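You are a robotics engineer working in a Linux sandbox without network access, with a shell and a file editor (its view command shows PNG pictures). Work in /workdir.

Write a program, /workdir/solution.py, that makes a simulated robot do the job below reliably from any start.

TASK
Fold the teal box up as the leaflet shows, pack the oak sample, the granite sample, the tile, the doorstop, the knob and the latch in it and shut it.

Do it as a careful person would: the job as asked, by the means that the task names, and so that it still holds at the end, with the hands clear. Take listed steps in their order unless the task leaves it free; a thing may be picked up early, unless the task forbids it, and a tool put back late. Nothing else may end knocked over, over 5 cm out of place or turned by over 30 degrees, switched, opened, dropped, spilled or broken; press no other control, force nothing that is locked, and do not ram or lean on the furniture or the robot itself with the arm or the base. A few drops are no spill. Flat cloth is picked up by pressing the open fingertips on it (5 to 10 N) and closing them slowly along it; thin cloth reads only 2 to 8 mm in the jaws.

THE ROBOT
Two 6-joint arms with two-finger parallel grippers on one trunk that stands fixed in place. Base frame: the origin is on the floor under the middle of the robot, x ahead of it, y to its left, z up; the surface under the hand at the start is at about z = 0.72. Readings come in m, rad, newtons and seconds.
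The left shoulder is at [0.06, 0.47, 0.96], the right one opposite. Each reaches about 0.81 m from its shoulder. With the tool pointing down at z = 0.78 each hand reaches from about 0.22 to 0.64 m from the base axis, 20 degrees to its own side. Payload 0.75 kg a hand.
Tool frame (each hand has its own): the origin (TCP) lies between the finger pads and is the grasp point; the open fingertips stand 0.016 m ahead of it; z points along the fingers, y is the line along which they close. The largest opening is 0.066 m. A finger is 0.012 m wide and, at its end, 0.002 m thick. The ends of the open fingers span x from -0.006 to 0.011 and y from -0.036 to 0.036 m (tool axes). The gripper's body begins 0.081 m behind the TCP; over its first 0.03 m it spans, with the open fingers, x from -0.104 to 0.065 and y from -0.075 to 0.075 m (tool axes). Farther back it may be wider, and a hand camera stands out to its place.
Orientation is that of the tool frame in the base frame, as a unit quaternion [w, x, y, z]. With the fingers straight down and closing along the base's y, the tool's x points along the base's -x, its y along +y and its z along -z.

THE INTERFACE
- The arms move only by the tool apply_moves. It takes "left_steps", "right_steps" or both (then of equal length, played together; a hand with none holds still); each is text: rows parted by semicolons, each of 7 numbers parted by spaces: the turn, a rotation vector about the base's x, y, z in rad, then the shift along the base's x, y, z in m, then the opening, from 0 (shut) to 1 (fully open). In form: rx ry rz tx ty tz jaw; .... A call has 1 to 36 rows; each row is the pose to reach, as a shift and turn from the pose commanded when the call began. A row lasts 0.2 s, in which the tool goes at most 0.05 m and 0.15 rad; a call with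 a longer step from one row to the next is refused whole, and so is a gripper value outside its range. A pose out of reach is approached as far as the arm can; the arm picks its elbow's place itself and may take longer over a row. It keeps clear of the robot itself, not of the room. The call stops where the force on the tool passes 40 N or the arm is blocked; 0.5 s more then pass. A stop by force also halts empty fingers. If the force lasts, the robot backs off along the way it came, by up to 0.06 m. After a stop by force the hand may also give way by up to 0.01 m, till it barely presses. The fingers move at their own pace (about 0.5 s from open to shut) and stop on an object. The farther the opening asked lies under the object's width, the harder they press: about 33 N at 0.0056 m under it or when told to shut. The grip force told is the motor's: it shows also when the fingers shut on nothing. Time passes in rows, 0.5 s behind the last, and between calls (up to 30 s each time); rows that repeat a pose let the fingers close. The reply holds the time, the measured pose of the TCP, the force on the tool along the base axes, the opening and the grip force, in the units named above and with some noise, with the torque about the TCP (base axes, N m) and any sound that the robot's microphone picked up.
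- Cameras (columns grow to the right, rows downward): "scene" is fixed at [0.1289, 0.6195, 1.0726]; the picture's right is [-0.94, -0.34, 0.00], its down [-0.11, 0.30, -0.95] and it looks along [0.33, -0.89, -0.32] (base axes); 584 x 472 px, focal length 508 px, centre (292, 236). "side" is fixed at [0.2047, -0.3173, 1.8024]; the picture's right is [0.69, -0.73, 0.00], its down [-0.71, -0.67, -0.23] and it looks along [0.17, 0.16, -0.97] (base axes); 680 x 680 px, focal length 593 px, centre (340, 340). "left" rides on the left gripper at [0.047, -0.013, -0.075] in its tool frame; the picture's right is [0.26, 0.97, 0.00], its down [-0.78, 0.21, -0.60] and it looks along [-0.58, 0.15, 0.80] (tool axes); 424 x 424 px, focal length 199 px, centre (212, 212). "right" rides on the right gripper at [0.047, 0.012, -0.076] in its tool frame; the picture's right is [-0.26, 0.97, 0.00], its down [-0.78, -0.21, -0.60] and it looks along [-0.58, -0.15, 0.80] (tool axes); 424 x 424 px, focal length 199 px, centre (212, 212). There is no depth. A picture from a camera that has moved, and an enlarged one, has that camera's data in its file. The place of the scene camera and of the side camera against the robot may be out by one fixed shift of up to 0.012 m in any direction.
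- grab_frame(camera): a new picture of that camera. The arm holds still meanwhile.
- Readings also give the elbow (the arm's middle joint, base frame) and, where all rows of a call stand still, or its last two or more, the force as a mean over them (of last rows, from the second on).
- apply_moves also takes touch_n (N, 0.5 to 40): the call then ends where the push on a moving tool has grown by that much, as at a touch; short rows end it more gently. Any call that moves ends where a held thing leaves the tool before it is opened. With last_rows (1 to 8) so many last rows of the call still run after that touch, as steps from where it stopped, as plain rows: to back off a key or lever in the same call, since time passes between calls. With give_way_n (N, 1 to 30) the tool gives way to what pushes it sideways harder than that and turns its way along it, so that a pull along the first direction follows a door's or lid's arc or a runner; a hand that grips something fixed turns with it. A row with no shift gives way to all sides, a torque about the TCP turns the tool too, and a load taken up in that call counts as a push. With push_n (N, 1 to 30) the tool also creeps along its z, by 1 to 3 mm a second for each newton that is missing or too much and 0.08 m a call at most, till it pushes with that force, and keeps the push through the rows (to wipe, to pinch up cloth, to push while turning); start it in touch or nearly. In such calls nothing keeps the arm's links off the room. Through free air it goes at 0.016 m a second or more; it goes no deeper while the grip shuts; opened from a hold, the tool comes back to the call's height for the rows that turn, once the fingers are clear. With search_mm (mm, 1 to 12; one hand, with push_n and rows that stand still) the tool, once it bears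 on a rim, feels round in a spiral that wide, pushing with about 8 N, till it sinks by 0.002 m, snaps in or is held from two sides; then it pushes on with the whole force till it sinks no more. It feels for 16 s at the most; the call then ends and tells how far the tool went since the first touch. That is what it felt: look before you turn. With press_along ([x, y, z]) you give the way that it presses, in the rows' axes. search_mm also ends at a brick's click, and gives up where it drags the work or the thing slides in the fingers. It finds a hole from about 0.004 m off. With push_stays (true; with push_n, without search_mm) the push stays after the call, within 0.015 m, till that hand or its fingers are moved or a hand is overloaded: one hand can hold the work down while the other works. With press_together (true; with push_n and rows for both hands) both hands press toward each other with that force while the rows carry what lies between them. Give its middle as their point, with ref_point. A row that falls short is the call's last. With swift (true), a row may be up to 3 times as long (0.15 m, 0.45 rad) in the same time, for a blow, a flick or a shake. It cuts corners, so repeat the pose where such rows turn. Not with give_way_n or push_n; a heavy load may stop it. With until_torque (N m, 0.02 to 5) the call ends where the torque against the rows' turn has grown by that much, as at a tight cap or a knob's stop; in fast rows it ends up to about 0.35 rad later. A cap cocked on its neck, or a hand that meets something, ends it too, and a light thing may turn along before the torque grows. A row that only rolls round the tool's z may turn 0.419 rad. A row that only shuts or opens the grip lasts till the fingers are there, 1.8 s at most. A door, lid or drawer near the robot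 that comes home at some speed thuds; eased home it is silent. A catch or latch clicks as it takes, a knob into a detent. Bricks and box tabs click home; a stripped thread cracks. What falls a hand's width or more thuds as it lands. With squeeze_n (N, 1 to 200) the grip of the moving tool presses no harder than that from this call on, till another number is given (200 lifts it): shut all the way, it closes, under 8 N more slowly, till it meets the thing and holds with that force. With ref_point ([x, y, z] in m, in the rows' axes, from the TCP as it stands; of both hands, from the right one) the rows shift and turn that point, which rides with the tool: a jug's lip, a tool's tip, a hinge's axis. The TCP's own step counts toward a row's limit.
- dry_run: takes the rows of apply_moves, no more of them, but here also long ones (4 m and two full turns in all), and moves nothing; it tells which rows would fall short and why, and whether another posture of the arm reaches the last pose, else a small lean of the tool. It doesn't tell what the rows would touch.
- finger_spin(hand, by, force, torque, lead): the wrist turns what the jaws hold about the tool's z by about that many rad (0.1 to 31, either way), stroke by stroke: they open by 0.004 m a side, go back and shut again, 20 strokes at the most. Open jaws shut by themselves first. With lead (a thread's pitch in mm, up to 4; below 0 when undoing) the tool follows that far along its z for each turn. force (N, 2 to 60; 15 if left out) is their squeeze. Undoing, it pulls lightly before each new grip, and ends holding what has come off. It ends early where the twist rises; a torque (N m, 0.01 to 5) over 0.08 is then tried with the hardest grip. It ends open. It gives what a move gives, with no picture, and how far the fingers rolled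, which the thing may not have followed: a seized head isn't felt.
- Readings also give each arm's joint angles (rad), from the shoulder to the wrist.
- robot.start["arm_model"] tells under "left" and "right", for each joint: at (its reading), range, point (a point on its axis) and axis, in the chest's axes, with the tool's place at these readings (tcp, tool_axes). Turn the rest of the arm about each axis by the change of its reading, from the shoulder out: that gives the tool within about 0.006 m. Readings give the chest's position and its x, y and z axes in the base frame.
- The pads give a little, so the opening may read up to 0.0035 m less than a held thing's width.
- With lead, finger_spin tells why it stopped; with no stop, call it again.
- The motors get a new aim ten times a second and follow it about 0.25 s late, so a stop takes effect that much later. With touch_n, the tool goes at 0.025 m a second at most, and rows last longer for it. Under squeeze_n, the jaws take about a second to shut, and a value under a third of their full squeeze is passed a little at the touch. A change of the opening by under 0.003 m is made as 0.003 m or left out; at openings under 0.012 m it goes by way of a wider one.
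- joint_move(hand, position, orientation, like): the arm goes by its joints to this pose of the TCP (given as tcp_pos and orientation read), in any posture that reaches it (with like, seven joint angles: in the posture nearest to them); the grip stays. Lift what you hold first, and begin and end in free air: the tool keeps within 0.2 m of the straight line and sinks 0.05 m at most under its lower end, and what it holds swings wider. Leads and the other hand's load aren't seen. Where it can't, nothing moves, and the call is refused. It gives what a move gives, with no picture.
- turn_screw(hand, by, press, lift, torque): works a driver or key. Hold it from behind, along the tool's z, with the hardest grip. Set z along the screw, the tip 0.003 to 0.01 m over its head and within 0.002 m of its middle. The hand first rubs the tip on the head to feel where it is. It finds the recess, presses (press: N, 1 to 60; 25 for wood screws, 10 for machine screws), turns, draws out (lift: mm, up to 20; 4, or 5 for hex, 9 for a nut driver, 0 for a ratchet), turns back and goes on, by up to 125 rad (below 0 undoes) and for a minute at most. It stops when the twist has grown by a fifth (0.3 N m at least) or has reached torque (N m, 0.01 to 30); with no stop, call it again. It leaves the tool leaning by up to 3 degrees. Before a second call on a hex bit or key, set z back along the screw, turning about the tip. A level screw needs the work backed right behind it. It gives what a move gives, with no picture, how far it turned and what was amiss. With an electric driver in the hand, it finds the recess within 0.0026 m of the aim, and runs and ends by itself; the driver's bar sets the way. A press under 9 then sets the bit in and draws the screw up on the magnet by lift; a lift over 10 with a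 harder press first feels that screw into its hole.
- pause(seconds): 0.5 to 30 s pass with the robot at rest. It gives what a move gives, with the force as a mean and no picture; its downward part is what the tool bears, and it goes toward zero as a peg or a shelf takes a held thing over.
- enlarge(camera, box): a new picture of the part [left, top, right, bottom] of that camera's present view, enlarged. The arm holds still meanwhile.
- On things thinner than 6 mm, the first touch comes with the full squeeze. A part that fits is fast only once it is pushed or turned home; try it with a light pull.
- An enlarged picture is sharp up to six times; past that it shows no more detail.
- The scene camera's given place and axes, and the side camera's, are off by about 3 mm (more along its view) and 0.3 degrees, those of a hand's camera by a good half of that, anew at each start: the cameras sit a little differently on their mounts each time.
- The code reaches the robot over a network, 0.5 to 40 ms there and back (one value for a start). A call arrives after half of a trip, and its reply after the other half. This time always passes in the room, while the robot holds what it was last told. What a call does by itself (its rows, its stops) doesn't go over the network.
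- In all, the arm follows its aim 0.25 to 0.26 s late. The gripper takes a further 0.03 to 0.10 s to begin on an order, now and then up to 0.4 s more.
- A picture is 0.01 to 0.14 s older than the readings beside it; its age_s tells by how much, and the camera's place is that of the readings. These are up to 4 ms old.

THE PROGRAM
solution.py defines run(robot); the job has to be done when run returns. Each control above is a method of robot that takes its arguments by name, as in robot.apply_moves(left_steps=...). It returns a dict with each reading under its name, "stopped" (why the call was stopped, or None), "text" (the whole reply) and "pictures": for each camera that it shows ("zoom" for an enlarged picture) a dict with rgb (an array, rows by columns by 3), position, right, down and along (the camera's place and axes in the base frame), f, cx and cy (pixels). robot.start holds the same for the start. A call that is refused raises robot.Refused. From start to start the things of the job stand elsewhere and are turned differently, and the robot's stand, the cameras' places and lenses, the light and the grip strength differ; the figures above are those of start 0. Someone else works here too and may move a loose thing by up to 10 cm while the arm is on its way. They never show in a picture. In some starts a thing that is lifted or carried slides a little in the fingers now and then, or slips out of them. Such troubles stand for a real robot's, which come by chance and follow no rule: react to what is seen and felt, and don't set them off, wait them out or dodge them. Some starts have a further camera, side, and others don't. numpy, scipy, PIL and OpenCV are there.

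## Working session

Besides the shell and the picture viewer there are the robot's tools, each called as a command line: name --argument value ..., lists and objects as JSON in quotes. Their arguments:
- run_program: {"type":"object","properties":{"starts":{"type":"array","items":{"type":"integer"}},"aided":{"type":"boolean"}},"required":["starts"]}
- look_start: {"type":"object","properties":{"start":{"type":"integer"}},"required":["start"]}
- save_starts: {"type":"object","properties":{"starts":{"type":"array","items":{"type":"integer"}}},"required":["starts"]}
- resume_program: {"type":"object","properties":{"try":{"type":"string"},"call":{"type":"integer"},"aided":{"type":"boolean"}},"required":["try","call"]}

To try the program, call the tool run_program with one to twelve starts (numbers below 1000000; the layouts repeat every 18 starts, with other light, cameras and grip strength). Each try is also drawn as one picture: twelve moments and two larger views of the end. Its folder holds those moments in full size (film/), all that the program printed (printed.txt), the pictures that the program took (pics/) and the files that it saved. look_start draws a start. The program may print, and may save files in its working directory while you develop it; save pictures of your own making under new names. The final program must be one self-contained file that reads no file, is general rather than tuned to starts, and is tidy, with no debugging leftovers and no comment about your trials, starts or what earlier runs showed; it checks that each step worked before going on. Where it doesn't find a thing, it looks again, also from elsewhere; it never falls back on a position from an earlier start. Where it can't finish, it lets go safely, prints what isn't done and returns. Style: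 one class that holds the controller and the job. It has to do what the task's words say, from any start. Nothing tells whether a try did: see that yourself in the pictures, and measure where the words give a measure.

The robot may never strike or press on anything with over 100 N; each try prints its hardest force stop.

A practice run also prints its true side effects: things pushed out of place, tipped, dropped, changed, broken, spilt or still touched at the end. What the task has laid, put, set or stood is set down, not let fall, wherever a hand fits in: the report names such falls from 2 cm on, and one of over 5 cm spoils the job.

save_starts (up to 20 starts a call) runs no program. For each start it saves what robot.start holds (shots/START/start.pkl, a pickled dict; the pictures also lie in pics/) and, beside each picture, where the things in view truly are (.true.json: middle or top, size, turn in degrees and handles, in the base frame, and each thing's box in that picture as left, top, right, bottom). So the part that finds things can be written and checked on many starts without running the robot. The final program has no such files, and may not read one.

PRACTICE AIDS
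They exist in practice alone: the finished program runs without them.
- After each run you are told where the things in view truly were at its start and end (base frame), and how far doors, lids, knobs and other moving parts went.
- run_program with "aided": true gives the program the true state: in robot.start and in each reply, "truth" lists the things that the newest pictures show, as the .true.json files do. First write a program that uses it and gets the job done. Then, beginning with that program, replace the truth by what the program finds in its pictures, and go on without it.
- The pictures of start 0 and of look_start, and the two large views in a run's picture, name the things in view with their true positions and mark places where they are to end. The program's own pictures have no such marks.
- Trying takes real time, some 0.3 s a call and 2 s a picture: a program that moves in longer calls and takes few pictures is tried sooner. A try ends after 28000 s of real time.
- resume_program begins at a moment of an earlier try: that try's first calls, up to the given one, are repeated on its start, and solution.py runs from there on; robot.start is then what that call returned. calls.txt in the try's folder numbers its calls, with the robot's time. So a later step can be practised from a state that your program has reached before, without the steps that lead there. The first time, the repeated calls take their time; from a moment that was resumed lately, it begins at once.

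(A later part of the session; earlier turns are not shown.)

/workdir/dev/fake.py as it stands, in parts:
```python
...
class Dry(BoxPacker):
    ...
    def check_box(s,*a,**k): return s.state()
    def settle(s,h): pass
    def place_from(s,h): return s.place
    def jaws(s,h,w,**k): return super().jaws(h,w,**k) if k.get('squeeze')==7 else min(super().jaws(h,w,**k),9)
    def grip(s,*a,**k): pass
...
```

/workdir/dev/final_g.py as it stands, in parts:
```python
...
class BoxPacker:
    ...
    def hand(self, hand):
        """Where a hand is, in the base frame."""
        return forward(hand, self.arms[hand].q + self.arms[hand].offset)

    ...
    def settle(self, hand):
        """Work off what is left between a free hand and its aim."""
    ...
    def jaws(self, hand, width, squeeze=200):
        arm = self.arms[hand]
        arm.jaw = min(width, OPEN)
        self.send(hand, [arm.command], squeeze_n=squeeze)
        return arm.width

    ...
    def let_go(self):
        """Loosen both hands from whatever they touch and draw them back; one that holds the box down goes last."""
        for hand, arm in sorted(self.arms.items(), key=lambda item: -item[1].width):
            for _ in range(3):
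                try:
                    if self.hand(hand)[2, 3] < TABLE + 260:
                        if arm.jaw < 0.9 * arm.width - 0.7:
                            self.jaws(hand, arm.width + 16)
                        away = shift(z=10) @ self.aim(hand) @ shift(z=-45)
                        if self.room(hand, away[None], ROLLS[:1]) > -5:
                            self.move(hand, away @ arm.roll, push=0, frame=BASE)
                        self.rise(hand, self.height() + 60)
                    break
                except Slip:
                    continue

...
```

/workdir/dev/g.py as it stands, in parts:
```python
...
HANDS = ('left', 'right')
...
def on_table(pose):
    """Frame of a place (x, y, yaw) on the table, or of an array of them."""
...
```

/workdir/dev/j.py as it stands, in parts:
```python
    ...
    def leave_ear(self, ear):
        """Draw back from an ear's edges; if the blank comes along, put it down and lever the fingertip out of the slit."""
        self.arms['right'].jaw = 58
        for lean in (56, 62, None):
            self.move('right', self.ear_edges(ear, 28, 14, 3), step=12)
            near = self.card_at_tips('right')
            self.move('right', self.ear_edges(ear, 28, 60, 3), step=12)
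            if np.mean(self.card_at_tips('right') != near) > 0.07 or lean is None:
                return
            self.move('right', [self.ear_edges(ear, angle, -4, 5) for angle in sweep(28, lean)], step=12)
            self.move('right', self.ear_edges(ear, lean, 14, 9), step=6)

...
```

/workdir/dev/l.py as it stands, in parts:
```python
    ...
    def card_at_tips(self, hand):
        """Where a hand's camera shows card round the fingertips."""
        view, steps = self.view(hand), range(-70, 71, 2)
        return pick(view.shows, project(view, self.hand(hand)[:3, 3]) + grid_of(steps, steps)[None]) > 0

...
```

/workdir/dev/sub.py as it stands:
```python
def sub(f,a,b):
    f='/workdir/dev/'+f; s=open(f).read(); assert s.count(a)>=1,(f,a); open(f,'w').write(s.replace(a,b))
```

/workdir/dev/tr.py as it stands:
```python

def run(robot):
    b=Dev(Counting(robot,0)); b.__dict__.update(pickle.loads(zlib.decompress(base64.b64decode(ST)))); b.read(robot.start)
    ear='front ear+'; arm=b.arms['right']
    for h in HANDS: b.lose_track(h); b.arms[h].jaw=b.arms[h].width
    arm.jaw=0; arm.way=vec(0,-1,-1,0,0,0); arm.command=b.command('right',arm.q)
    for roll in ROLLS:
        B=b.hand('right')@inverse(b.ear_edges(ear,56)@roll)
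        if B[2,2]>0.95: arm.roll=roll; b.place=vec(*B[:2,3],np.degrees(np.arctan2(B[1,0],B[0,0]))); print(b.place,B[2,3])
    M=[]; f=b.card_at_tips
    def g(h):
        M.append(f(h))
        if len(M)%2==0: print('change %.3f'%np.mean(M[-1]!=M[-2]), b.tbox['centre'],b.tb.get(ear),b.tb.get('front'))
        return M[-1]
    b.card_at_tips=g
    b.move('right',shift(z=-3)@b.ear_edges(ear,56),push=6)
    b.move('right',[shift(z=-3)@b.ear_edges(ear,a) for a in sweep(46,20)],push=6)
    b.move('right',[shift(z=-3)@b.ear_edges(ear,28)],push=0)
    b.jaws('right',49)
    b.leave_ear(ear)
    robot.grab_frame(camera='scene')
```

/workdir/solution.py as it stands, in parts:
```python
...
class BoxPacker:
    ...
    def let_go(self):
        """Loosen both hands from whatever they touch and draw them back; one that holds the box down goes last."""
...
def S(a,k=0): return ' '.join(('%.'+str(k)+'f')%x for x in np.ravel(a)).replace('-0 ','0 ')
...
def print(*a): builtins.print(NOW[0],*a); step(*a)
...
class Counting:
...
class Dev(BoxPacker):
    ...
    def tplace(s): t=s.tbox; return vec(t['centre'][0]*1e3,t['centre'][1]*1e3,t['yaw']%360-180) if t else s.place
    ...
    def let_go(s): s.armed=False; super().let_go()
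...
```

```bash
cd /workdir/dev; cat ../runs/121_start207/full.txt | cut -c1-150; grep -n "^PANELS\|^def make_panels" -B2 -A32 g.py | sed -n 1,50p | cut -c1-170
```

```text
[ 378.6 -279.5  -16. ] 714.8553379200843
    1 r move w42.3 e[0 -1 -1] F[2 2 10] box[-5 -5 0 0] fe+ 16 s+ 56
    2 r move w42.3 e[-4 0 -3] F[-6 -8 26] box[3 -10 3 0] s+ 20
    3 r move w42.0 e[-2 0 -3] F[2 6 6] box[3 -10 3 0] s+ 28
    4 r jaws 49 w49.3 e[0 -1 -1] F[1 0 1] box[2 -10 3 0] s+ 25
    5 r move w58.0 e[-5 -8 -17] F[4 5 -3] box[-10 -20 4 0] 
    7 r move w58.3 e[-6 -9 -21] F[3 4 -5] box[-26 -23 6 6] front -3
change 0.020 [0.347, -0.294, 0.744] 14.8 -2.7
    9 r move w55.3 e[-4 2 -1] F[-3 -2 21] box[-2 -10 3 0] front -0
    10 r move w57.5 e[-3 -8 -13] F[3 4 -2] box[-11 -19 4 0] 
    11 r move w58.0 e[-6 -8 -17] F[-4 -6 5] box[-10 -20 4 0] fe+ 18 s+ 23
    13 r move w58.3 e[-6 -8 -20] F[3 5 -4] box[-25 -23 6 6] fe+ 16 front -3
change 0.020 [0.348, -0.295, 0.744] 15.9 -2.6
    15 r move w55.5 e[-3 2 0] F[-2 0 19] box[-1 -11 3 0] front -0
    16 r move w57.3 e[-2 -7 -11] F[3 5 1] box[-11 -20 4 0] 
    17 r move w58.0 e[-6 -8 -17] F[-3 -5 4] box[-10 -21 4 0] fe+ 19
    19 r move w58.3 e[-6 -9 -20] F[3 5 -5] box[-26 -25 6 6] fe+ 17 front -3
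change 0.021 [0.347, -0.296, 0.744] 16.8 -2.7
184-
185-
186:def make_panels():
187-    """Each panel's parent, its hinge (x outward, z up) and its outline, all in the flat blank."""
188-    def whole(half):
189-        return half + [(-x, y) for x, y in half[::-1]]
190-
191-    def hinge(x, y, heading):
192-        return shift(x, y, CARD / 2) @ turn('z', heading)
193-
194-    panels = {
195-        'floor': (None, np.eye(4), whole([(96.5, -101.5), (96.5, 101.5)])),
196-        'front': ('floor', hinge(0, 101.5, 90), whole([(96.5, 101.5), (98, 107), (98, 150.5)])),
197-        'rim': ('front', hinge(0, 150.5, 90), whole([(93.8, 150.5), (93.8, 157.3)])),
198-        'inner': ('rim', hinge(0, 157.3, 90),
199-                  whole([(93.8, 157.3), (91, 203.5), (71, 203.5), (69, 206.3), (38, 206.3), (36, 203.5)])),
200-        'back': ('floor', hinge(0, -101.5, -90), whole([(96.3, -151), (96.3, -101.5)])),
201-        'lid': ('back', hinge(0, -151, -90), whole([(92.5, -344), (92.5, -151)])),
202-        'tuck': ('lid', hinge(0, -343, -90), whole([(75.5, -385), (86, -343)]))}
203-    for mark, k in (('+', 1), ('-', -1)):
204-        def half(outline):
205-            return [(k * x, y) for x, y in outline[::k]]
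206-        panels['side' + mark] = ('floor', hinge(k * 96.5, 0, 90 - 90 * k),
207-                                 half([(96.5, -99), (145.5, -99), (145.5, 99), (96.5, 99)]))
208-        panels['front ear' + mark] = ('side' + mark, hinge(k * 122, 98.2, 90),
209-                                      half([(100, 98.2), (143.7, 98.2), (143.7, 136.5), (134.5, 157), (100, 157)]))
210-        panels['back ear' + mark] = ('side' + mark, hinge(k * 122, -98.2, -90),
211-                                     half([(100, -155), (134.3, -155), (143.5, -135.5), (143.5, -98.2), (100, -98.2)]))
212-        panels['wing' + mark] = ('lid', hinge(k * 91, -255, 90 - 90 * k),
213-                                 half([(91, -337.5), (133, -321.5), (133, -202), (122, -181), (114, -170.5),
214-                                       (107, -164), (100, -160), (91, -157.5)]))
215-    return {name: SimpleNamespace(parent=parent, hinge=frame, unhinge=inverse(frame), outline=np.array(outline, float))
216-            for name, (parent, frame, outline) in panels.items()}
217-
218-
219:PANELS = make_panels()
220-EARS = ('front ear-', 'back ear-', 'front ear+', 'back ear+')
221-SIDES, WINGS = ('side-', 'side+'), ('wing+', 'wing-')
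222-TIPPED = 15.0  # an ear that stands this far off the table can be held by its edges
223-RAISED = 14.0  # a wall that stands this far off the table can be held by its faces
224-HANDLE = 33.0  # how far from its hinge a side wall is held to slide the box
225-LOCKED = {'front': 89.5, 'rim': 81, 'inner': 98, 'side+': 89, 'side-': 89}
226-SHUT = {'back': 90, 'lid': 92, 'tuck': 87, 'wing+': 88, 'wing-': 88}
227-# Rolling the front wall in: the outer fingertip's y and z, the hand's lean, its opening and its push.
228-ROLLING = ((190, 35, 55, 50, 0), (125, 33, 55, 50, 0), (105.5, 39.3, 55, 50, (0, -3, 0)), (105.5, 39.3, 35, 47, (0, -2, -2)),
229-           (105.5, 39.3, 15, 47, 4), (105, 28, 10, 44, 5), (105, 20, 4, 39, 5), (104, 15, -4, 29, 3), (103.5, 15, -3, 20, 0),
230-           (103, 17, 2, 10, 0))
231-# Swinging the lid over: the bends of the back wall and the lid, where the fingertip pushes, and from which angle.
232-SWINGING = ((8, 0, 215, 50), (8, 0, 165, 50), (25, 0, 165, 50), (50, 0, 165, 55), (70, 0, 165, 60), (90, 0, 165, 65),
233-            (90, 20, 165, 65), (90, 37, 165, 65), (90, 54, 165, 65), (90, 60, 165, 65), (90, 66, 165, 66))
```

```bash
cd /workdir/dev; sed -i 's/arm.way=vec(0,-1,-1,0,0,0)/arm.way=vec(1,1,1,-1,1,1)/; s/push=6/push=16/g' tr.py; sed -i 's/!= near) > 0.07/!= near) > 0.045/' j.py
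./mk dev none; echo "ST='$(cat /tmp/st207.txt)'" >> ../solution.py; cat tr.py >> ../solution.py
```

```text
(no output)
```

resume_program --try "115_start207" --call 78 --aided true

```text
start 207: the program ran to its end; ended at 183 s after 15 calls; force stops 0; side effects: none; picture: runs/122_start207/film.png
truly, at the start (base frame, m): teal box middle [0.384, -0.353, 0.721], turned -151.0 degrees; oak sample middle [0.293, 0.035, 0.729], turned 102.0 degrees; teal box inside top [0.385, -0.355, 0.723], turned -151.0 degrees; granite sample middle [0.595, -0.075, 0.729], turned 37.0 degrees; tile middle [0.54, 0.15, 0.729], turned -178.0 degrees; doorstop middle [0.435, -0.013, 0.731], turned 130.0 degrees; knob middle [0.291, 0.142, 0.731], turned 3.0 degrees; latch middle [0.59, 0.037, 0.73], turned 172.0 degrees; teal box front wall middle [0.323, -0.243, 0.721], turned to -0.0 degrees (shut 90.0, open 0.0); teal box wall top middle [0.309, -0.219, 0.721], turned to -0.0 degrees (shut 90.0, open 0.0); teal box inner wall middle [0.296, -0.195, 0.721], turned to 0.0 degrees (shut 90.0, open 0.0); teal box left front ear middle [0.428, -0.183, 0.721], turned to -0.0 degrees (shut 90.0, open 0.0); teal box left side middle [0.49, -0.294, 0.721], turned to 0.0 degrees (shut 90.0, open 0.0); teal box right front ear middle [0.216, -0.301, 0.721], turned to -0.0 degrees (shut 90.0, open 0.0); teal box right side middle [0.278, -0.412, 0.721], turned to 0.0 degrees (shut 90.0, open 0.0); teal box back wall middle [0.446, -0.464, 0.721], turned to -0.0 degrees (shut 90.0, open 0.0)
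truly, at the end (base frame, m): teal box middle [0.376, -0.283, 0.722], turned 164.0 degrees; oak sample middle [0.293, 0.035, 0.729], turned 102.0 degrees; teal box inside top [0.375, -0.285, 0.723], turned 164.0 degrees; granite sample middle [0.595, -0.075, 0.729], turned 37.0 degrees; tile middle [0.54, 0.15, 0.729], turned -178.0 degrees; doorstop middle [0.435, -0.013, 0.731], turned 130.0 degrees; knob middle [0.291, 0.142, 0.731], turned 3.0 degrees; latch middle [0.59, 0.037, 0.73], turned 172.0 degrees; teal box left front ear middle [0.521, -0.194, 0.74], turned to 18.5 degrees (shut 90.0, open 0.0); teal box front wall middle [0.411, -0.162, 0.722], turned to -0.0 degrees (shut 90.0, open 0.0); teal box wall top middle [0.418, -0.135, 0.722], turned to 0.5 degrees (shut 90.0, open 0.0); teal box inner wall middle [0.426, -0.109, 0.722], turned to 0.2 degrees (shut 90.0, open 0.0); teal box left side middle [0.49, -0.316, 0.732], turned to 24.2 degrees (shut 90.0, open 0.0); teal box right front ear middle [0.295, -0.128, 0.722], turned to 0.0 degrees (shut 90.0, open 0.0); teal box right side middle [0.259, -0.25, 0.722], turned to 1.2 degrees (shut 90.0, open 0.0); teal box left back ear middle [0.456, -0.437, 0.732], turned to 0.3 degrees (shut 90.0, open 0.0)
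truly, parts that move: teal box front wall turns from 90 (shut) to 0 (open) degrees: -0 at the start, -3.1 to -0 on the way, -0 at the end; teal box wall top turns from 90 (shut) to 0 (open) degrees: -0 at the start, -0 to 0.5 on the way, 0.5 at the end; teal box inner wall turns from 90 (shut) to 0 (open) degrees: 0 at the start, 0 to 0.2 on the way, 0.2 at the end; teal box left front ear turns from 90 (shut) to 0 (open) degrees: -0 at the start, -0 to 20.8 on the way, 18.5 at the end; teal box left side turns from 90 (shut) to 0 (open) degrees: 0 at the start, 0 to 56.2 on the way, 24.2 at the end; teal box right front ear turns from 90 (shut) to 0 (open) degrees: -0 at the start, -0 to -0 on the way, 0 at the end; teal box right side turns from 90 (shut) to 0 (open) degrees: 0 at the start, 0 to 1.2 on the way, 1.2 at the end; teal box back wall turns from 90 (shut) to 0 (open) degrees: -0 at the start, -0 to -0 on the way, -0 at the end
0 [ 378.6 -279.5  -16. ] 714.8553379200843
0 change 0.012 [0.351, -0.28, 0.755] 14.6 -3.1
0 change 0.219 [0.376, -0.283, 0.722] 18.5 -0.0
```

```bash
cd /workdir/dev; cat ../runs/122_start207/full.txt | cut -c1-150
```

```text
[ 378.6 -279.5  -16. ] 714.8553379200843
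    1 r move w42.3 e[-1 -2 -1] F[3 3 7] box[-9 -4 -1 0] fe+ 16 s+ 55
    2 r move w42.3 e[-6 -2 -3] F[-7 -9 22] box[-6 -7 1 0] s+ 19
    3 r move w42.3 e[-2 0 -3] F[4 5 -4] box[-3 -4 1 0] s+ 28
    4 r jaws 49 w49.3 e[0 1 -0] F[3 4 -3] box[-3 -5 1 0] s+ 25
    5 r move w58.3 e[-1 0 -2] F[3 5 -5] box[-9 -6 2 2] 
    7 r move w58.3 e[-2 1 -3] F[2 7 -4] box[-26 -8 4 8] front -3
change 0.012 [0.351, -0.28, 0.755] 14.6 -3.1
    9 r move w57.5 e[0 1 1] F[-1 1 6] box[-1 -4 0 0] fe+ 18 front -0
    10 r move w58.3 e[-1 1 -2] F[2 4 -4] box[-2 -4 0 0] 
    11 r move w58.3 e[-2 0 -2] F[-3 -5 1] box[-2 -4 0 0] 
    13 r move w58.3 e[-2 1 -2] F[3 5 -3] box[-2 -4 0 0] 
change 0.219 [0.376, -0.283, 0.722] 18.5 -0.0
```

```bash
cd /workdir; for r in 115_start214 114_start192; do cat runs/$r/printed.txt | cut -c1-250; grep -n -v -E "apply_moves$|grab_frame$|enlarge$|pause$" runs/$r/calls.txt | cut -c1-200; done
```

```text
roll in did not work: stopped in row 2 (left hand): the held thing left the tool; the commanded pose is now the measured one
pack did not work: the left hand holds 0.0 mm
pack did not work: stopped in row 1 (left hand): the held thing left the tool; the commanded pose is now the measured one
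The box is folded, packed and shut.
1:1 0.8 s joint_move
3:3 4.5 s joint_move
387:387 783.6 s joint_move
389:389 788.9 s joint_move
599:599 1103.7 s joint_move
602:602 1116.0 s joint_move
roll in did not work: stopped in row 1 (left hand): the held thing left the tool; the commanded pose is now the measured one
pack did not work: the left hand holds 0.0 mm
The box is folded, packed and shut.
1:1 0.8 s joint_move
3:3 4.7 s joint_move
372:372 740.3 s joint_move
374:374 745.0 s joint_move
445:445 848.5 s joint_move
447:447 853.7 s joint_move
```

```bash
cd /workdir; sed -n 345,400p runs/115_start214/calls.txt | awk '{printf "%s:%s%s ",$1,$2,substr($4,1,1)}'; echo; echo; sed -n 332,385p runs/114_start192/calls.txt | awk '{printf "%s:%s%s ",$1,$2,substr($4,1,1)}'; echo; grep -l "STOP" runs/*/full.txt | wc -l; grep -h "STOP" runs/1*/full.txt runs/09*/full.txt | cut -c1-110 | sed 's/row [0-9]*/row/' | sort | uniq -c; f=$(grep -l "== .* roll_in" runs/1*/full.txt | tail -1); echo $f; grep -A42 "== .* roll_in" $f | cut -c1-130 | head -44
```

```text
345:716.6a 346:719.6a 347:720.3a 348:721.3a 349:722.2a 350:723.4a 351:724.9a 352:730.3a 353:730.3g 354:730.4e 355:739.7a 356:741.1a 357:742.4a 358:743.6a 359:744.4a 360:745.2a 361:746.4a 362:747.5a 363:751.1a 364:752.6a 365:752.7g 366:754.7a 367:755.8a 368:758.4a 369:760.1a 370:761.2a 371:762.4a 372:764.0a 373:765.2a 374:766.8a 375:769.0a 376:770.1a 377:771.5a 378:773.3a 379:774.5a 380:775.9a 381:777.0a 382:778.3a 383:779.6a 384:780.4a 385:781.5a 386:782.8a 387:783.6j 388:788.2a 389:788.9j 390:791.1a 391:791.1g 392:791.2e 393:799.0a 394:802.3a 395:803.1a 396:803.1g 397:803.9a 398:804.7a 399:805.4a 400:806.5a 

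332:685.2a 333:686.1a 334:686.8a 335:689.8a 336:690.5a 337:691.4a 338:692.4a 339:693.5a 340:694.8a 341:697.7a 342:697.8g 343:697.8e 344:701.0a 345:702.5a 346:703.4a 347:704.1a 348:704.8a 349:706.0a 350:709.9a 351:711.2a 352:711.2g 353:713.2a 354:714.4a 355:717.1a 356:719.0a 357:720.1a 358:721.3a 359:722.9a 360:724.0a 361:725.6a 362:727.8a 363:728.8a 364:730.6a 365:731.9a 366:733.7a 367:735.0a 368:736.0a 369:737.1a 370:738.2a 371:739.5a 372:740.3j 373:744.2a 374:745.0j 375:746.9a 376:746.9g 377:747.0e 378:757.1a 379:762.8a 380:763.7a 381:763.7g 382:764.8a 383:765.5a 384:766.2a 385:767.3a 
54
      2    STOP stopped in row (left hand): the force on the tool passed its limit at 40 N (the readings are from af
      1    STOP stopped in row (left hand): the held thing left the tool; the commanded pose is now the measured on
     18    STOP stopped in row (left hand): the held thing left the tool; the commanded pose is now the measured one
      1    STOP stopped in row (right hand): the force on the tool passed its limit at 40 N (the readings are from a
      1    STOP stopped in row (right hand): the force on the tool passed its limit at 44 N (the readings are from a
runs/108_start158/full.txt
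== 330 roll_in 
   333 glance by[0.2 -0.5 0.1] err[2.7 -2.3 -0.6] 
    335 r move w26.0 e[1 0 -0] F[1 0 -3] box[-2 3 1 0] 
    336 r jaws 0 w2.0 e[2 0 3] F[-1 0 -0] box[-2 3 0 0] s+ 82
    337 r move w2.0 e[2 0 2] F[-8 1 5] box[-2 2 1 0] 
    338 r move w2.0 e[0 0 0] F[-6 -3 2] box[-53 229 -17 0] 
    339 r move w2.0 e[0 0 1] F[-5 -4 5] box[-4 0 1 0] 
    340 r jaws 22 w22.0 e[0 0 2] F[-4 -4 -0] box[-4 0 1 0] 
    341 r move w22.0 e[0 -1 1] F[1 1 -3] box[-4 0 1 0] 
   346 survey at[330 -121 1] by[0 -1 1] err[3.7 -0.5 -0.4] agree[0.98 0.98] fe- 92/89 be+ 92/89
    351 r move w0.0 e[0 0 -0] F[3 2 -3] box[-4 1 0 0] 
    352 r move w0.0 e[0 1 1] F[-6 -5 14] box[-4 2 0 0] 
    353 r move w0.0 e[1 1 1] F[-3 -5 17] box[-3 3 0 0] 
   356 glance by[-0.0 0.5 0.1] err[2.6 -2.0 -0.3] fe- 92/89
    357 l move w50.0 e[3 -1 1] F[-3 4 3] box[-3 2 0 0] front 71 rim 64
    358 l move w50.4 e[6 0 -0] F[-4 7 2] box[-3 2 0 0] fe- 96 front 89 rim 57 fe+ 96
    359 l move w47.6 e[6 0 2] F[-2 5 4] box[-3 2 0 0] fe- 99 front 91 rim 60 inner 6 fe+ 99
    360 l move w46.8 e[7 2 3] F[-4 10 10] box[-3 2 0 0] inner 32
    361 l move w44.0 e[6 2 -3] F[-3 6 4] box[-3 2 0 0] fe- 94 rim 95 inner 25 fe+ 94
    362 l move w38.0 e[6 0 -1] F[-2 6 7] box[-3 2 0 0] fe- 91 front 89 rim 98 inner 39 fe+ 91
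    363 l move w29.2 e[7 1 3] F[-5 10 9] box[-3 2 0 0] inner 55
   STOP stopped in row 2 (left hand): the held thing left the tool; the commanded pose is now the measured one
    364 r move w0.0 e[0 0 0] F[0 -3 7] box[-3 2 0 0] 
roll in did not work: stopped in row 2 (left hand): the held thing left the tool; the commanded pose is now the measured one
   STOP stopped in row 4 (left hand): the held thing left the tool; the commanded pose is now the measured one
    365 l move w28.8 e[0 0 0] F[1 -3 0] box[0 4 0 5] rim 85 inner 38 back 5
    366 l move w28.0 e[2 -5 7] F[-3 6 -1] box[0 4 0 0] s- 82 front 52 rim 58 inner 27 back -0 s+ 84
    368 r move w0.0 e[2 0 3] F[3 2 -5] box[0 4 0 0] 
   375 survey at[333 -117 0] by[4 3 -0] err[3.5 -1.1 -0.7] agree[0.98 0.99] rim 76/58 inner 10/27 be+ 92/89
330 roll_in  w2.0 >[330 -120 0] (346 err[4 -1 -0]  a[0.98 0.98]) (375 err[3 -1 -1] rim 76/58 inner 10/27 a[0.98 0.99]) | front 52 
== 375 roll_in 
    379 r move w0.0 e[0 0 -1] F[-3 -2 2] box[-3 1 1 0] 
    380 r move w0.0 e[1 1 1] F[-6 -6 13] box[-2 3 1 0] 
    381 r move w0.0 e[2 2 1] F[-5 -4 20] box[-2 3 1 0] 
   384 glance by[0.5 -0.4 -0.0] err[3.0 -3.5 -0.8] rim 76/58 inner 10/27 be+ 92/89
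    385 l move w50.0 e[3 0 1] F[-4 4 3] box[-3 4 1 0] front 59
    386 l move w50.4 e[4 0 0] F[-4 8 2] box[-3 4 1 0] fe- 95 front 89 rim 55 fe+ 94
    387 l move w47.6 e[5 2 -1] F[-3 6 3] box[-3 4 1 0] front 87
    388 l move w47.2 e[5 2 -0] F[-2 7 6] box[-3 4 1 0] fe- 98 front 91 rim 58 inner 41 fe+ 97
    389 l move w44.4 e[3 2 -4] F[-3 6 4] box[-3 4 1 0] fe- 92 front 89 rim 82 inner 44 fe+ 92
    390 l move w37.6 e[3 2 -4] F[-4 7 5] box[-3 4 1 0] fe- 90 rim 94 inner 46 fe+ 90
   STOP stopped in row 3 (left hand): the held thing left the tool; the commanded pose is now the measured one
    391 l move w29.2 e[0 0 0] F[1 -2 3] box[-3 4 1 0] rim 98 inner 55
    392 r move w0.0 e[1 2 2] F[3 3 4] box[-3 4 1 0] 
```

```bash
cd /workdir; grep -B7 -A3 "left hand): the force on the tool" runs/1*/full.txt runs/09*/full.txt | cut -c6-175 | sed 's/full.txt//'
```

```text
108_start156/-    435 r move w42.7 e[-1 1 -1] F[-5 -3 4] box[-9 -6 -1 0] 
108_start156/-    436 r jaws 51 w51.4 e[0 2 -1] F[-5 -2 5] box[-4 -5 -2 0] 
108_start156/-    437 r move w51.7 e[1 1 4] F[1 0 -2] box[-4 -5 -2 0]  door(50 -61)
108_start156/-414 pack  door:r[6 5] LIFT door o66 lean0 sc38 w42.8 | 
108_start156/-== 437 pack 
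108_start156/-   443 spot latch by[-4.9 -7.9 0.4] err[-2.1 2.9 1.0]
108_start156/-    445 l move w50.9 e[0 -1 0] F[-3 5 2] box[-4 -5 -2 0] 
108_start156/:   STOP stopped in row 3 (left hand): the force on the tool passed its limit at 40 N (the readings are from after the stop); the commanded pose is n
108_start156/-    446 l move w50.9 e[0 0 0] F[1 -3 -4] box[-4 -5 -2 0] 
108_start156/:pack did not work: stopped in row 3 (left hand): the force on the tool passed its limit at 40 N (the readings are from after the stop); the commande
108_start156/-    447 l move w50.9 e[8 -4 14] F[1 0 -4] box[-4 -5 -2 0] 
108_start156/-   455 survey at[321 -132 9] by[6 2 -1] err[9.3 8.4 1.2] agree[0.99 0.99] rim 81/89 inner 98/90 be+ 93/89
108_start156/-437 pack  latc:l[-2 3 1] LIFT latc o50 lean30 sc33 (455 err[9 8 1] rim 81/89 inner 98/90 a[0.99 0.99]) things knob[1 11] gran[8 12 1] latc[4 13 2] t

108_start158/-    400 l move w8.8 e[-4 3 -12] F[7 -13 -2] box[-7 4 2 0] 
108_start158/-    401 l jaws 0 w8.8 e[-4 3 -12] F[7 -13 -3] box[-7 5 2 0] 
108_start158/-    402 l jaws 0 w8.8 e[-4 3 -12] F[6 -13 -4] box[-7 5 2 0] 
108_start158/-    403 l jaws 0 soft w9.2 e[-5 3 -12] F[3 -9 -5] box[-7 5 2 0] 
108_start158/-    404 l move w9.6 e[-4 3 -6] F[-8 13 23] box[-8 5 2 0] rim 75 inner 105
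108_start158/-    405 l jaws 0 w8.4 e[-4 3 -7] F[-4 7 26] box[-8 4 2 0] 
108_start158/-    406 l jaws 0 soft w8.8 e[-4 3 -7] F[-4 6 26] box[-8 4 2 0] 
108_start158/:   STOP stopped in row 3 (left hand): the force on the tool passed its limit at 40 N (the readings are from after the stop); the commanded pose is n
108_start158/-    407 l move w8.8 e[0 0 0] F[1 -2 5] box[-7 4 2 0] 
108_start158/:roll in did not work: stopped in row 3 (left hand): the force on the tool passed its limit at 40 N (the readings are from after the stop); the comma
108_start158/-    408 l jaws 24 w24.4 e[1 1 -0] F[2 -3 2] box[-7 4 2 0] rim 77 inner 102
108_start158/-    409 l move w24.8 e[5 -8 15] F[0 0 -2] box[-7 4 2 0] 
108_start158/-    411 r move w0.0 e[1 0 3] F[4 2 -4] box[-7 4 2 0] s- 89 s+ 89
```

```bash
cd /workdir; sed -n 386,470p runs/114_start192/calls.txt | awk '{printf "%s:%s%s ",$1,$2,substr($4,1,1)}'; echo; echo; sed -n 575,606p runs/115_start214/calls.txt | awk '{printf "%s:%s%s ",$1,$2,substr($4,1,1)}'; echo; grep -n "def move_thing" -A75 dev/p.py
```

```text
386:769.0a 387:771.8a 388:772.5a 389:775.2a 390:776.0a 391:777.1a 392:777.8a 393:778.5a 394:779.3a 395:780.6a 396:781.8a 397:783.1a 398:785.5a 399:789.3a 400:793.5a 401:794.4a 402:794.4g 403:795.8a 404:796.5a 405:797.4a 406:798.1a 407:799.9a 408:800.6a 409:801.7a 410:802.7a 411:803.4a 412:804.3a 413:807.3a 414:807.3g 415:807.3e 416:810.9a 417:811.8a 418:812.8a 419:813.9a 420:818.1a 421:819.2a 422:819.2g 423:821.4a 424:822.7a 425:825.4a 426:827.3a 427:828.4a 428:829.6a 429:830.7a 430:831.8a 431:833.0a 432:834.5a 433:835.6a 434:836.8a 435:838.2a 436:838.9a 437:840.1a 438:841.3a 439:842.4a 440:843.3a 441:844.9a 442:846.0a 443:846.7a 444:847.7a 445:848.5j 446:853.0a 447:853.7j 448:855.7a 449:855.7g 450:855.7e 451:863.9a 452:864.6a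 453:864.7g 454:866.2a 455:867.0a 456:867.9a 457:871.6a 458:877.1p 459:881.1a 460:882.0a 461:882.9a 462:883.8a 463:886.4a 464:886.4g 465:886.4e 466:891.0a 467:896.3a 468:897.6a 469:897.6g 470:898.4a 

575:1075.8a 576:1076.6a 577:1077.9a 578:1079.7a 579:1081.1a 580:1082.5a 581:1085.9a 582:1087.2a 583:1087.3g 584:1088.2a 585:1089.0a 586:1089.7a 587:1090.7a 588:1091.4a 589:1092.2a 590:1092.9a 591:1094.1a 592:1095.8a 593:1098.5a 594:1099.3a 595:1100.3a 596:1101.0a 597:1102.2a 598:1102.9a 599:1103.7j 600:1111.5a 601:1115.2a 602:1116.0j 603:1118.9a 604:1119.0g 605:1119.0e 606:1123.5a 
163:    def move_thing(self, plan):
164-        """Look at a thing from just over it and bring it to the plan's goal; if it lies elsewhere now, it needs another plan."""
165-        hand, planned = plan.hand, self.things[plan.name]
166-        self.park(HANDS[hand == 'left'])
167-        take = self.lying(planned) @ plan.take
168-        self.approach(hand, [self.hover(take), take, *plan.onward], OPEN, BASE, ROLLS[:1])
169-        self.handling = True
170-        place = planned if plan.name in self.tilts else self.spot(hand, plan.name)
171-        take = self.lying(place) @ plan.take
172-        if np.abs((place - planned) * (1, 1, 0.7)).max() < 12 and self.room(hand, take[None], ROLLS[:1]) > 0:
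173-            plan.means(plan, take)
174-        self.handling = False
175-
176-    def drag(self, plan, take):
177-        hand, put = plan.hand, self.lying(plan.goal) @ plan.put
178-        self.jaws(hand, 0)
179-        self.move(hand, shift(z=12) @ take, settle=True, frame=BASE)
180-        self.move(hand, take, step=6, push=6, frame=BASE)
181-        self.move(hand, put, step=8, frame=BASE)
182-        self.things[plan.name] = plan.goal
183-        self.move(hand, shift(z=40) @ put, step=15, push=0, frame=BASE)
184-        if plan.name in self.unset or plan.name in self.tilts:
185-            self.survey()
186-            self.look_for_things()
187-
188-    def lift_over(self, plan, take):
189-        name, hand, arm = plan.name, plan.hand, self.arms[plan.hand]
190-        up, put = shift(z=HOVER), self.lying(plan.goal) @ plan.put
191-        arm.jaw = plan.opening
192-        self.move(hand, shift(z=30) @ take, settle=True, frame=BASE)
193-        if KINDS[name].domed:  # only its foot can be held, with the fingertips on the table
194-            self.move(hand, shift(z=7) @ take, step=15, settle=True, frame=BASE)
195-            self.move(hand, take, push=4, frame=BASE)
196-        else:
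197-            self.move(hand, take, step=15, settle=True, frame=BASE)
198-        self.grip(hand, 12, plan.width + 8, squeeze=KINDS[name].squeeze)
199-        self.unset.add(name)
200-        try:
201-            self.move(hand, up @ take, step=7, push=0, frame=BASE)
202-            self.carry(hand, put)
203-            if self.in_tray(plan.goal):
204-                self.check_box(hand, KINDS[name].radius)
205-            self.move(hand, shift(z=25) @ put, step=15, settle=True, frame=BASE)
206-            self.move(hand, put, step=8, push=3, frame=BASE)
207-            if arm.width < 10:
208-                raise Slip('the %s has slipped out' % name)
209-        except Slip:
210-            if self.jaws(hand, 0, KINDS[name].squeeze) > 10:
211-                self.put_back(hand, take)
212-            else:
213-                self.note_place(name, vec(*self.hand(hand)[:2, 3], 0))
214-            raise
215-        self.jaws(hand, arm.width + 9)
216-        self.unset.remove(name)
217-        self.note_place(name, plan.goal)
218-        self.move(hand, up @ put, step=20, push=0, frame=BASE)
219-
220-    def carry(self, hand, grip):
221-        """Carry a thing just high enough to pass the walls, however it swings."""
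222-        self.approach(hand, [shift(z=HOVER) @ grip, grip], 0, BASE, ROLLS[:1], height=92)
223-
224-    def put_back(self, hand, take):
225-        self.carry(hand, take)
226-        self.move(hand, take, step=12, push=3, frame=BASE)
227-
228-    def pack(self):
229-        """Pack one thing, first one that has fallen into the tray; else bring the tray or a thing to where it can be."""
230-        def best(planner):
231-            return max(filter(None, map(planner, fallen or self.things)), key=lambda plan: plan.score, default=None)
232-
233-        fallen = [name for name, place in self.things.items() if name in self.unset and self.in_tray(place)]
234-        if fallen and self.attempt > 7:
235-            print('The %s cannot be taken up from where it fell.' % fallen[0])
236-            self.unset.remove(fallen[0])
237-            return self.note_place(fallen[0], self.things[fallen[0]])
238-        slots = [facing(shift(x, y, CARD) @ turn('z', 90), 70, 8) @ turn('z', 90) for x in (-48, 48) for y in (-54, 50)]
```

```bash
cd /workdir/dev; cat > tr2.py <<'E'

def run(robot):
    b=Dev(Counting(robot,0)); b.read(robot.start)
    def show(r): builtins.print(r['t'],r.get('stopped'),{h:(S(r[h+'_force']),S(r[h+'_joint angles'],2),r[h+'_width'],S(np.array(r[h+'_tcp_pos'])*1e3)) for h in HANDS})
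    show(robot.start); b.read(robot.grab_frame(camera='scene')); b.place=b.tplace(); b.bends.update(b.tb); b.leaflet=on_table((900,0,0))
    rd=b.read
    def read(r): show(r); return rd(r)
    b.read=read
    b.arms['right'].jaw=0; b.arms['left'].jaw=0
    b.let_go(); robot.grab_frame(camera='scene')
E
./mk dev none; cat tr2.py >> ../solution.py; grep -n "^def lift" -A22 g.py; grep -n "^def follow" -A14 g.py
```

```text
171:def lift(hand, q, height):
172-    """Postures by which a hand goes about straight up, till no part of it is lower than this over the table."""
173-    path = [q]
174-    while len(path) < 14 and lowest(hand, q) < height:
175-        rates = joint_rates(hand, q) * vec(1, 1, 1, 150, 150, 150)
176-        q = q + np.linalg.solve(rates @ rates.T + 500 * np.eye(6), rates[:, 2] * 22)
177-        path.append(q := np.clip(q, JOINT_LOW + 0.04, JOINT_HIGH - 0.04))
178-    return np.array(path)
179-
180-
181-# ---------------------------------------------------------------- the box
182-# Its frame lies on the table under the middle of the floor; y points to the front wall.
183-CARD = 3.0
184-
185-
186-def make_panels():
187-    """Each panel's parent, its hinge (x outward, z up) and its outline, all in the flat blank."""
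188-    def whole(half):
189-        return half + [(-x, y) for x, y in half[::-1]]
190-
191-    def hinge(x, y, heading):
192-        return shift(x, y, CARD / 2) @ turn('z', heading)
193-
154:def follow(hand, frame, like):
155-    """Joint angles for a frame near the posture `like`, with the wrist bent the same way."""
156-    return like + (backward(hand, frame)[int(like[4] < 0)] - like + np.pi) % (2 * np.pi) - np.pi
157-
158-
159-def joint_rates(hand, q):
160-    """For each joint, how the fingertips shift and the hand turns with it."""
161-    frames = chain(hand, q)
162-    axes = np.array([frame[:3, 'xyz'.index(axis)] for frame, axis in zip(frames, JOINT_AXES)])
163-    return np.c_[np.cross(axes, frames[6, :3, 3] - frames[:6, :3, 3]), axes]
164-
165-
166-def lowest(hand, q):
167-    frame = forward(hand, q)
168-    return min(frame[2, 3], apply(frame, HAND_HULL)[:, 2].min()) - TABLE
```

resume_program --try "114_start192" --call 366 --aided true

```text
start 192: the program ran to its end; ended at 739 s after 7 calls; force stops 1, the hardest at 40 N; side effects: none; picture: runs/123_start192/film.png
truly, at the start (base frame, m): teal box middle [0.439, -0.276, 0.721], turned 171.0 degrees; oak sample middle [0.517, -0.016, 0.729], turned 8.0 degrees; teal box inside top [0.439, -0.278, 0.723], turned 171.0 degrees; granite sample middle [0.381, 0.088, 0.729], turned 100.0 degrees; tile middle [0.59, 0.135, 0.729], turned 67.0 degrees; doorstop middle [0.272, 0.023, 0.731], turned -35.0 degrees; knob middle [0.4, 0.257, 0.731], turned 57.0 degrees; latch middle [0.299, 0.173, 0.73], turned 3.0 degrees; teal box front wall middle [0.46, -0.152, 0.721], turned to -0.0 degrees (shut 90.0, open 0.0); teal box left side middle [0.559, -0.296, 0.721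], turned to 0.0 degrees (shut 90.0, open 0.0); teal box wall top middle [0.464, -0.124, 0.721], turned to -0.0 degrees (shut 90.0, open 0.0); teal box right side middle [0.32, -0.257, 0.721], turned to 0.0 degrees (shut 90.0, open 0.0); teal box back wall middle [0.419, -0.401, 0.721], turned to -0.0 degrees (shut 90.0, open 0.0); teal box left front ear middle [0.579, -0.17, 0.721], turned to -0.0 degrees (shut 90.0, open 0.0); teal box inner wall middle [0.469, -0.097, 0.721], turned to 0.0 degrees (shut 90.0, open 0.0); teal box right front ear middle [0.34, -0.131, 0.721], turned to -0.0 degrees (shut 90.0, open 0.0)
truly, at the end (base frame, m): teal box middle [0.297, -0.108, 0.722], turned -171.0 degrees; oak sample middle [0.517, -0.016, 0.729], turned 8.0 degrees; teal box inside top [0.297, -0.11, 0.724], turned -171.0 degrees; granite sample middle [0.381, 0.088, 0.729], turned 100.0 degrees; tile middle [0.59, 0.135, 0.729], turned 67.0 degrees; doorstop middle [0.272, 0.023, 0.731], turned -35.0 degrees; knob middle [0.4, 0.257, 0.731], turned 57.0 degrees; latch middle [0.299, 0.173, 0.73], turned 3.0 degrees; teal box left back ear middle [0.382, -0.194, 0.748], turned to 90.5 degrees (shut 90.0, open 0.0); teal box right back ear middle [0.242, -0.216, 0.748], turned to 90.1 degrees (shut 90.0, open 0.0); teal box back wall middle [0.317, -0.233, 0.722], turned to 1.9 degrees (shut 90.0, open 0.0); teal box left side middle [0.394, -0.093, 0.747], turned to 85.9 degrees (shut 90.0, open 0.0); teal box right side middle [0.2, -0.124, 0.747], turned to 85.9 degrees (shut 90.0, open 0.0); teal box inner wall middle [0.281, -0.005, 0.773], turned to 59.4 degrees (shut 90.0, open 0.0); teal box wall top middle [0.277, 0.02, 0.766], turned to 55.9 degrees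 (shut 90.0, open 0.0); teal box lid middle [0.335, -0.353, 0.723], turned to -1.4 degrees (shut 90.0, open 0.0)
truly, parts that move: teal box front wall turns from 90 (shut) to 0 (open) degrees: -0 at the start, -1.3 to 90.3 on the way, 53 at the end; teal box left side turns from 90 (shut) to 0 (open) degrees: 0 at the start, -0.1 to 140.2 on the way, 85.9 at the end; teal box wall top turns from 90 (shut) to 0 (open) degrees: -0 at the start, -0.1 to 103.9 on the way, 55.9 at the end; teal box right side turns from 90 (shut) to 0 (open) degrees: 0 at the start, -0.1 to 139.2 on the way, 85.9 at the end; teal box back wall turns from 90 (shut) to 0 (open) degrees: -0 at the start, -1 to 20 on the way, 1.9 at the end; teal box left front ear turns from 90 (shut) to 0 (open) degrees: -0 at the start, -8.8 to 157.8 on the way, 87.6 at the end; teal box inner wall turns from 90 (shut) to 0 (open) degrees: 0 at the start, -0.4 to 109.1 on the way, 59.4 at the end; teal box right front ear turns from 90 (shut) to 0 (open) degrees: -0 at the start, -7.8 to 158 on the way, 87.5 at the end
733.7 None {'left': ('6 -15 -16', '1.17 0.94 0.00 0.83 -0.07 1.46 1.34', 0.0143, '289 -34 831'), 'right': ('-2 1 10', '0.62 0.52 0.00 2.14 1.17 0.59 -0.62', 0.0, '309 -165 758')}
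734.7 None {'left': ('7 -17 -8', '1.17 0.94 0.00 0.81 -0.07 1.47 1.33', 0.0303, '290 -37 836'), 'right': ('0 0 1', '0.62 0.52 0.00 2.14 1.16 0.58 -0.62', 0.0, '309 -168 756')}
736.0 None {'left': ('0 2 -3', '1.18 0.92 0.00 0.46 -0.07 1.73 1.32', 0.0303, '294 -56 954'), 'right': ('0 0 1', '0.62 0.53 0.00 2.14 1.16 0.58 -0.62', 0.0, '309 -168 756')}
736.7 None {'left': ('-1 4 -1', '1.18 0.96 0.00 0.24 -0.07 1.87 1.31', 0.0303, '294 -54 990'), 'right': ('0 0 1', '0.62 0.53 0.00 2.14 1.16 0.58 -0.62', 0.0, '309 -168 756')}
737.9 None {'left': ('3 -6 -1', '1.18 0.97 0.00 0.27 -0.07 1.85 1.31', 0.0303, '294 -55 976'), 'right': ('3 2 -2', '0.55 0.36 0.00 2.16 0.96 0.68 -0.46', 0.0, '318 -191 805')}
739.2 None {'left': ('3 -7 -0', '1.18 0.97 0.00 0.28 -0.07 1.85 1.31', 0.0303, '294 -55 976'), 'right': ('0 0 -4', '0.55 0.13 0.00 2.14 0.76 0.84 -0.19', 0.0, '316 -195 889')}
```

```bash
cd /workdir/dev; python3 - <<'E'
from sub import sub
sub('c.py','''                        if arm.jaw < 0.9 * arm.width - 0.7:
                            self.jaws(hand, arm.width + 16)
''','''                        astride = 3 < arm.width < 35 and self.hand(hand)[2, 2] < -0.97  # card may spring against the fingers
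                        if astride or arm.jaw < 0.9 * arm.width - 0.7:
                            self.jaws(hand, arm.width + 16)
''')
sub('fake.py',"    def settle(s,h): pass\n","    def settle(s,h): pass\n    def card_at_tips(s,h): return s.rng.random(99)>.5\n")
E
./mk final; awk 'length>130' ../solution.py; time ./dry 2>&1 | tail; cp ../solution.py final_h.py; mkdir -p keep_h; cp g.py v.py w.py i.py c.py l.py j.py p.py s.py r.py keep_h/; diff final_g.py final_h.py; grep -n -E "truth|pickle|open\(" ../solution.py
```

```text
1131c1131,1132
<                         if arm.jaw < 0.9 * arm.width - 0.7:
---
>                         astride = 3 < arm.width < 35 and self.hand(hand)[2, 2] < -0.97  # card may spring against the fingers
>                         if astride or arm.jaw < 0.9 * arm.width - 0.7:
1368a1370,1374
>     def card_at_tips(self, hand):
>         """Where a hand's camera shows card round the fingertips."""
>         view, steps = self.view(hand), range(-70, 71, 2)
>         return pick(view.shows, project(view, self.hand(hand)[:3, 3]) + grid_of(steps, steps)[None]) > 0
> 
1575c1581
<         They reach only a little below the ear, or a tip would wedge in the slit beside it."""
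---
>         They reach only a little below the ear and do not weigh on it, or a tip would wedge in the slit beside it."""
1579c1585
<         return facing(hinge @ turn('y', -angle) @ shift(25.4 + outward, along, height), 90, 0)
---
>         return shift(z=min(angle / 9, 3)) @ facing(hinge @ turn('y', -angle) @ shift(25.4 + outward, along, height), 90, 0)
1598a1605,1608
>         self.leave_ear(ear)
> 
>     def leave_ear(self, ear):
>         """Draw back from an ear's edges; if the blank comes along, put it down and lever the fingertip out of the slit."""
1600c1610,1617
<         self.move('right', [self.ear_edges(ear, 28, 10, 3), self.ear_edges(ear, 28, 60, 3)], step=12)
---
>         for lean in (56, 62, None):
>             self.move('right', self.ear_edges(ear, 28, 14, 3), step=12)
>             near = self.card_at_tips('right')
>             self.move('right', self.ear_edges(ear, 28, 60, 3), step=12)
>             if np.mean(self.card_at_tips('right') != near) > 0.045 or lean is None:
>                 return
>             self.move('right', [self.ear_edges(ear, angle, -4, 5) for angle in sweep(28, lean)], step=12)
>             self.move('right', self.ear_edges(ear, lean, 14, 9), step=6)
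real	2m20.636s
user	4m7.567s
sys	0m19.934s
```

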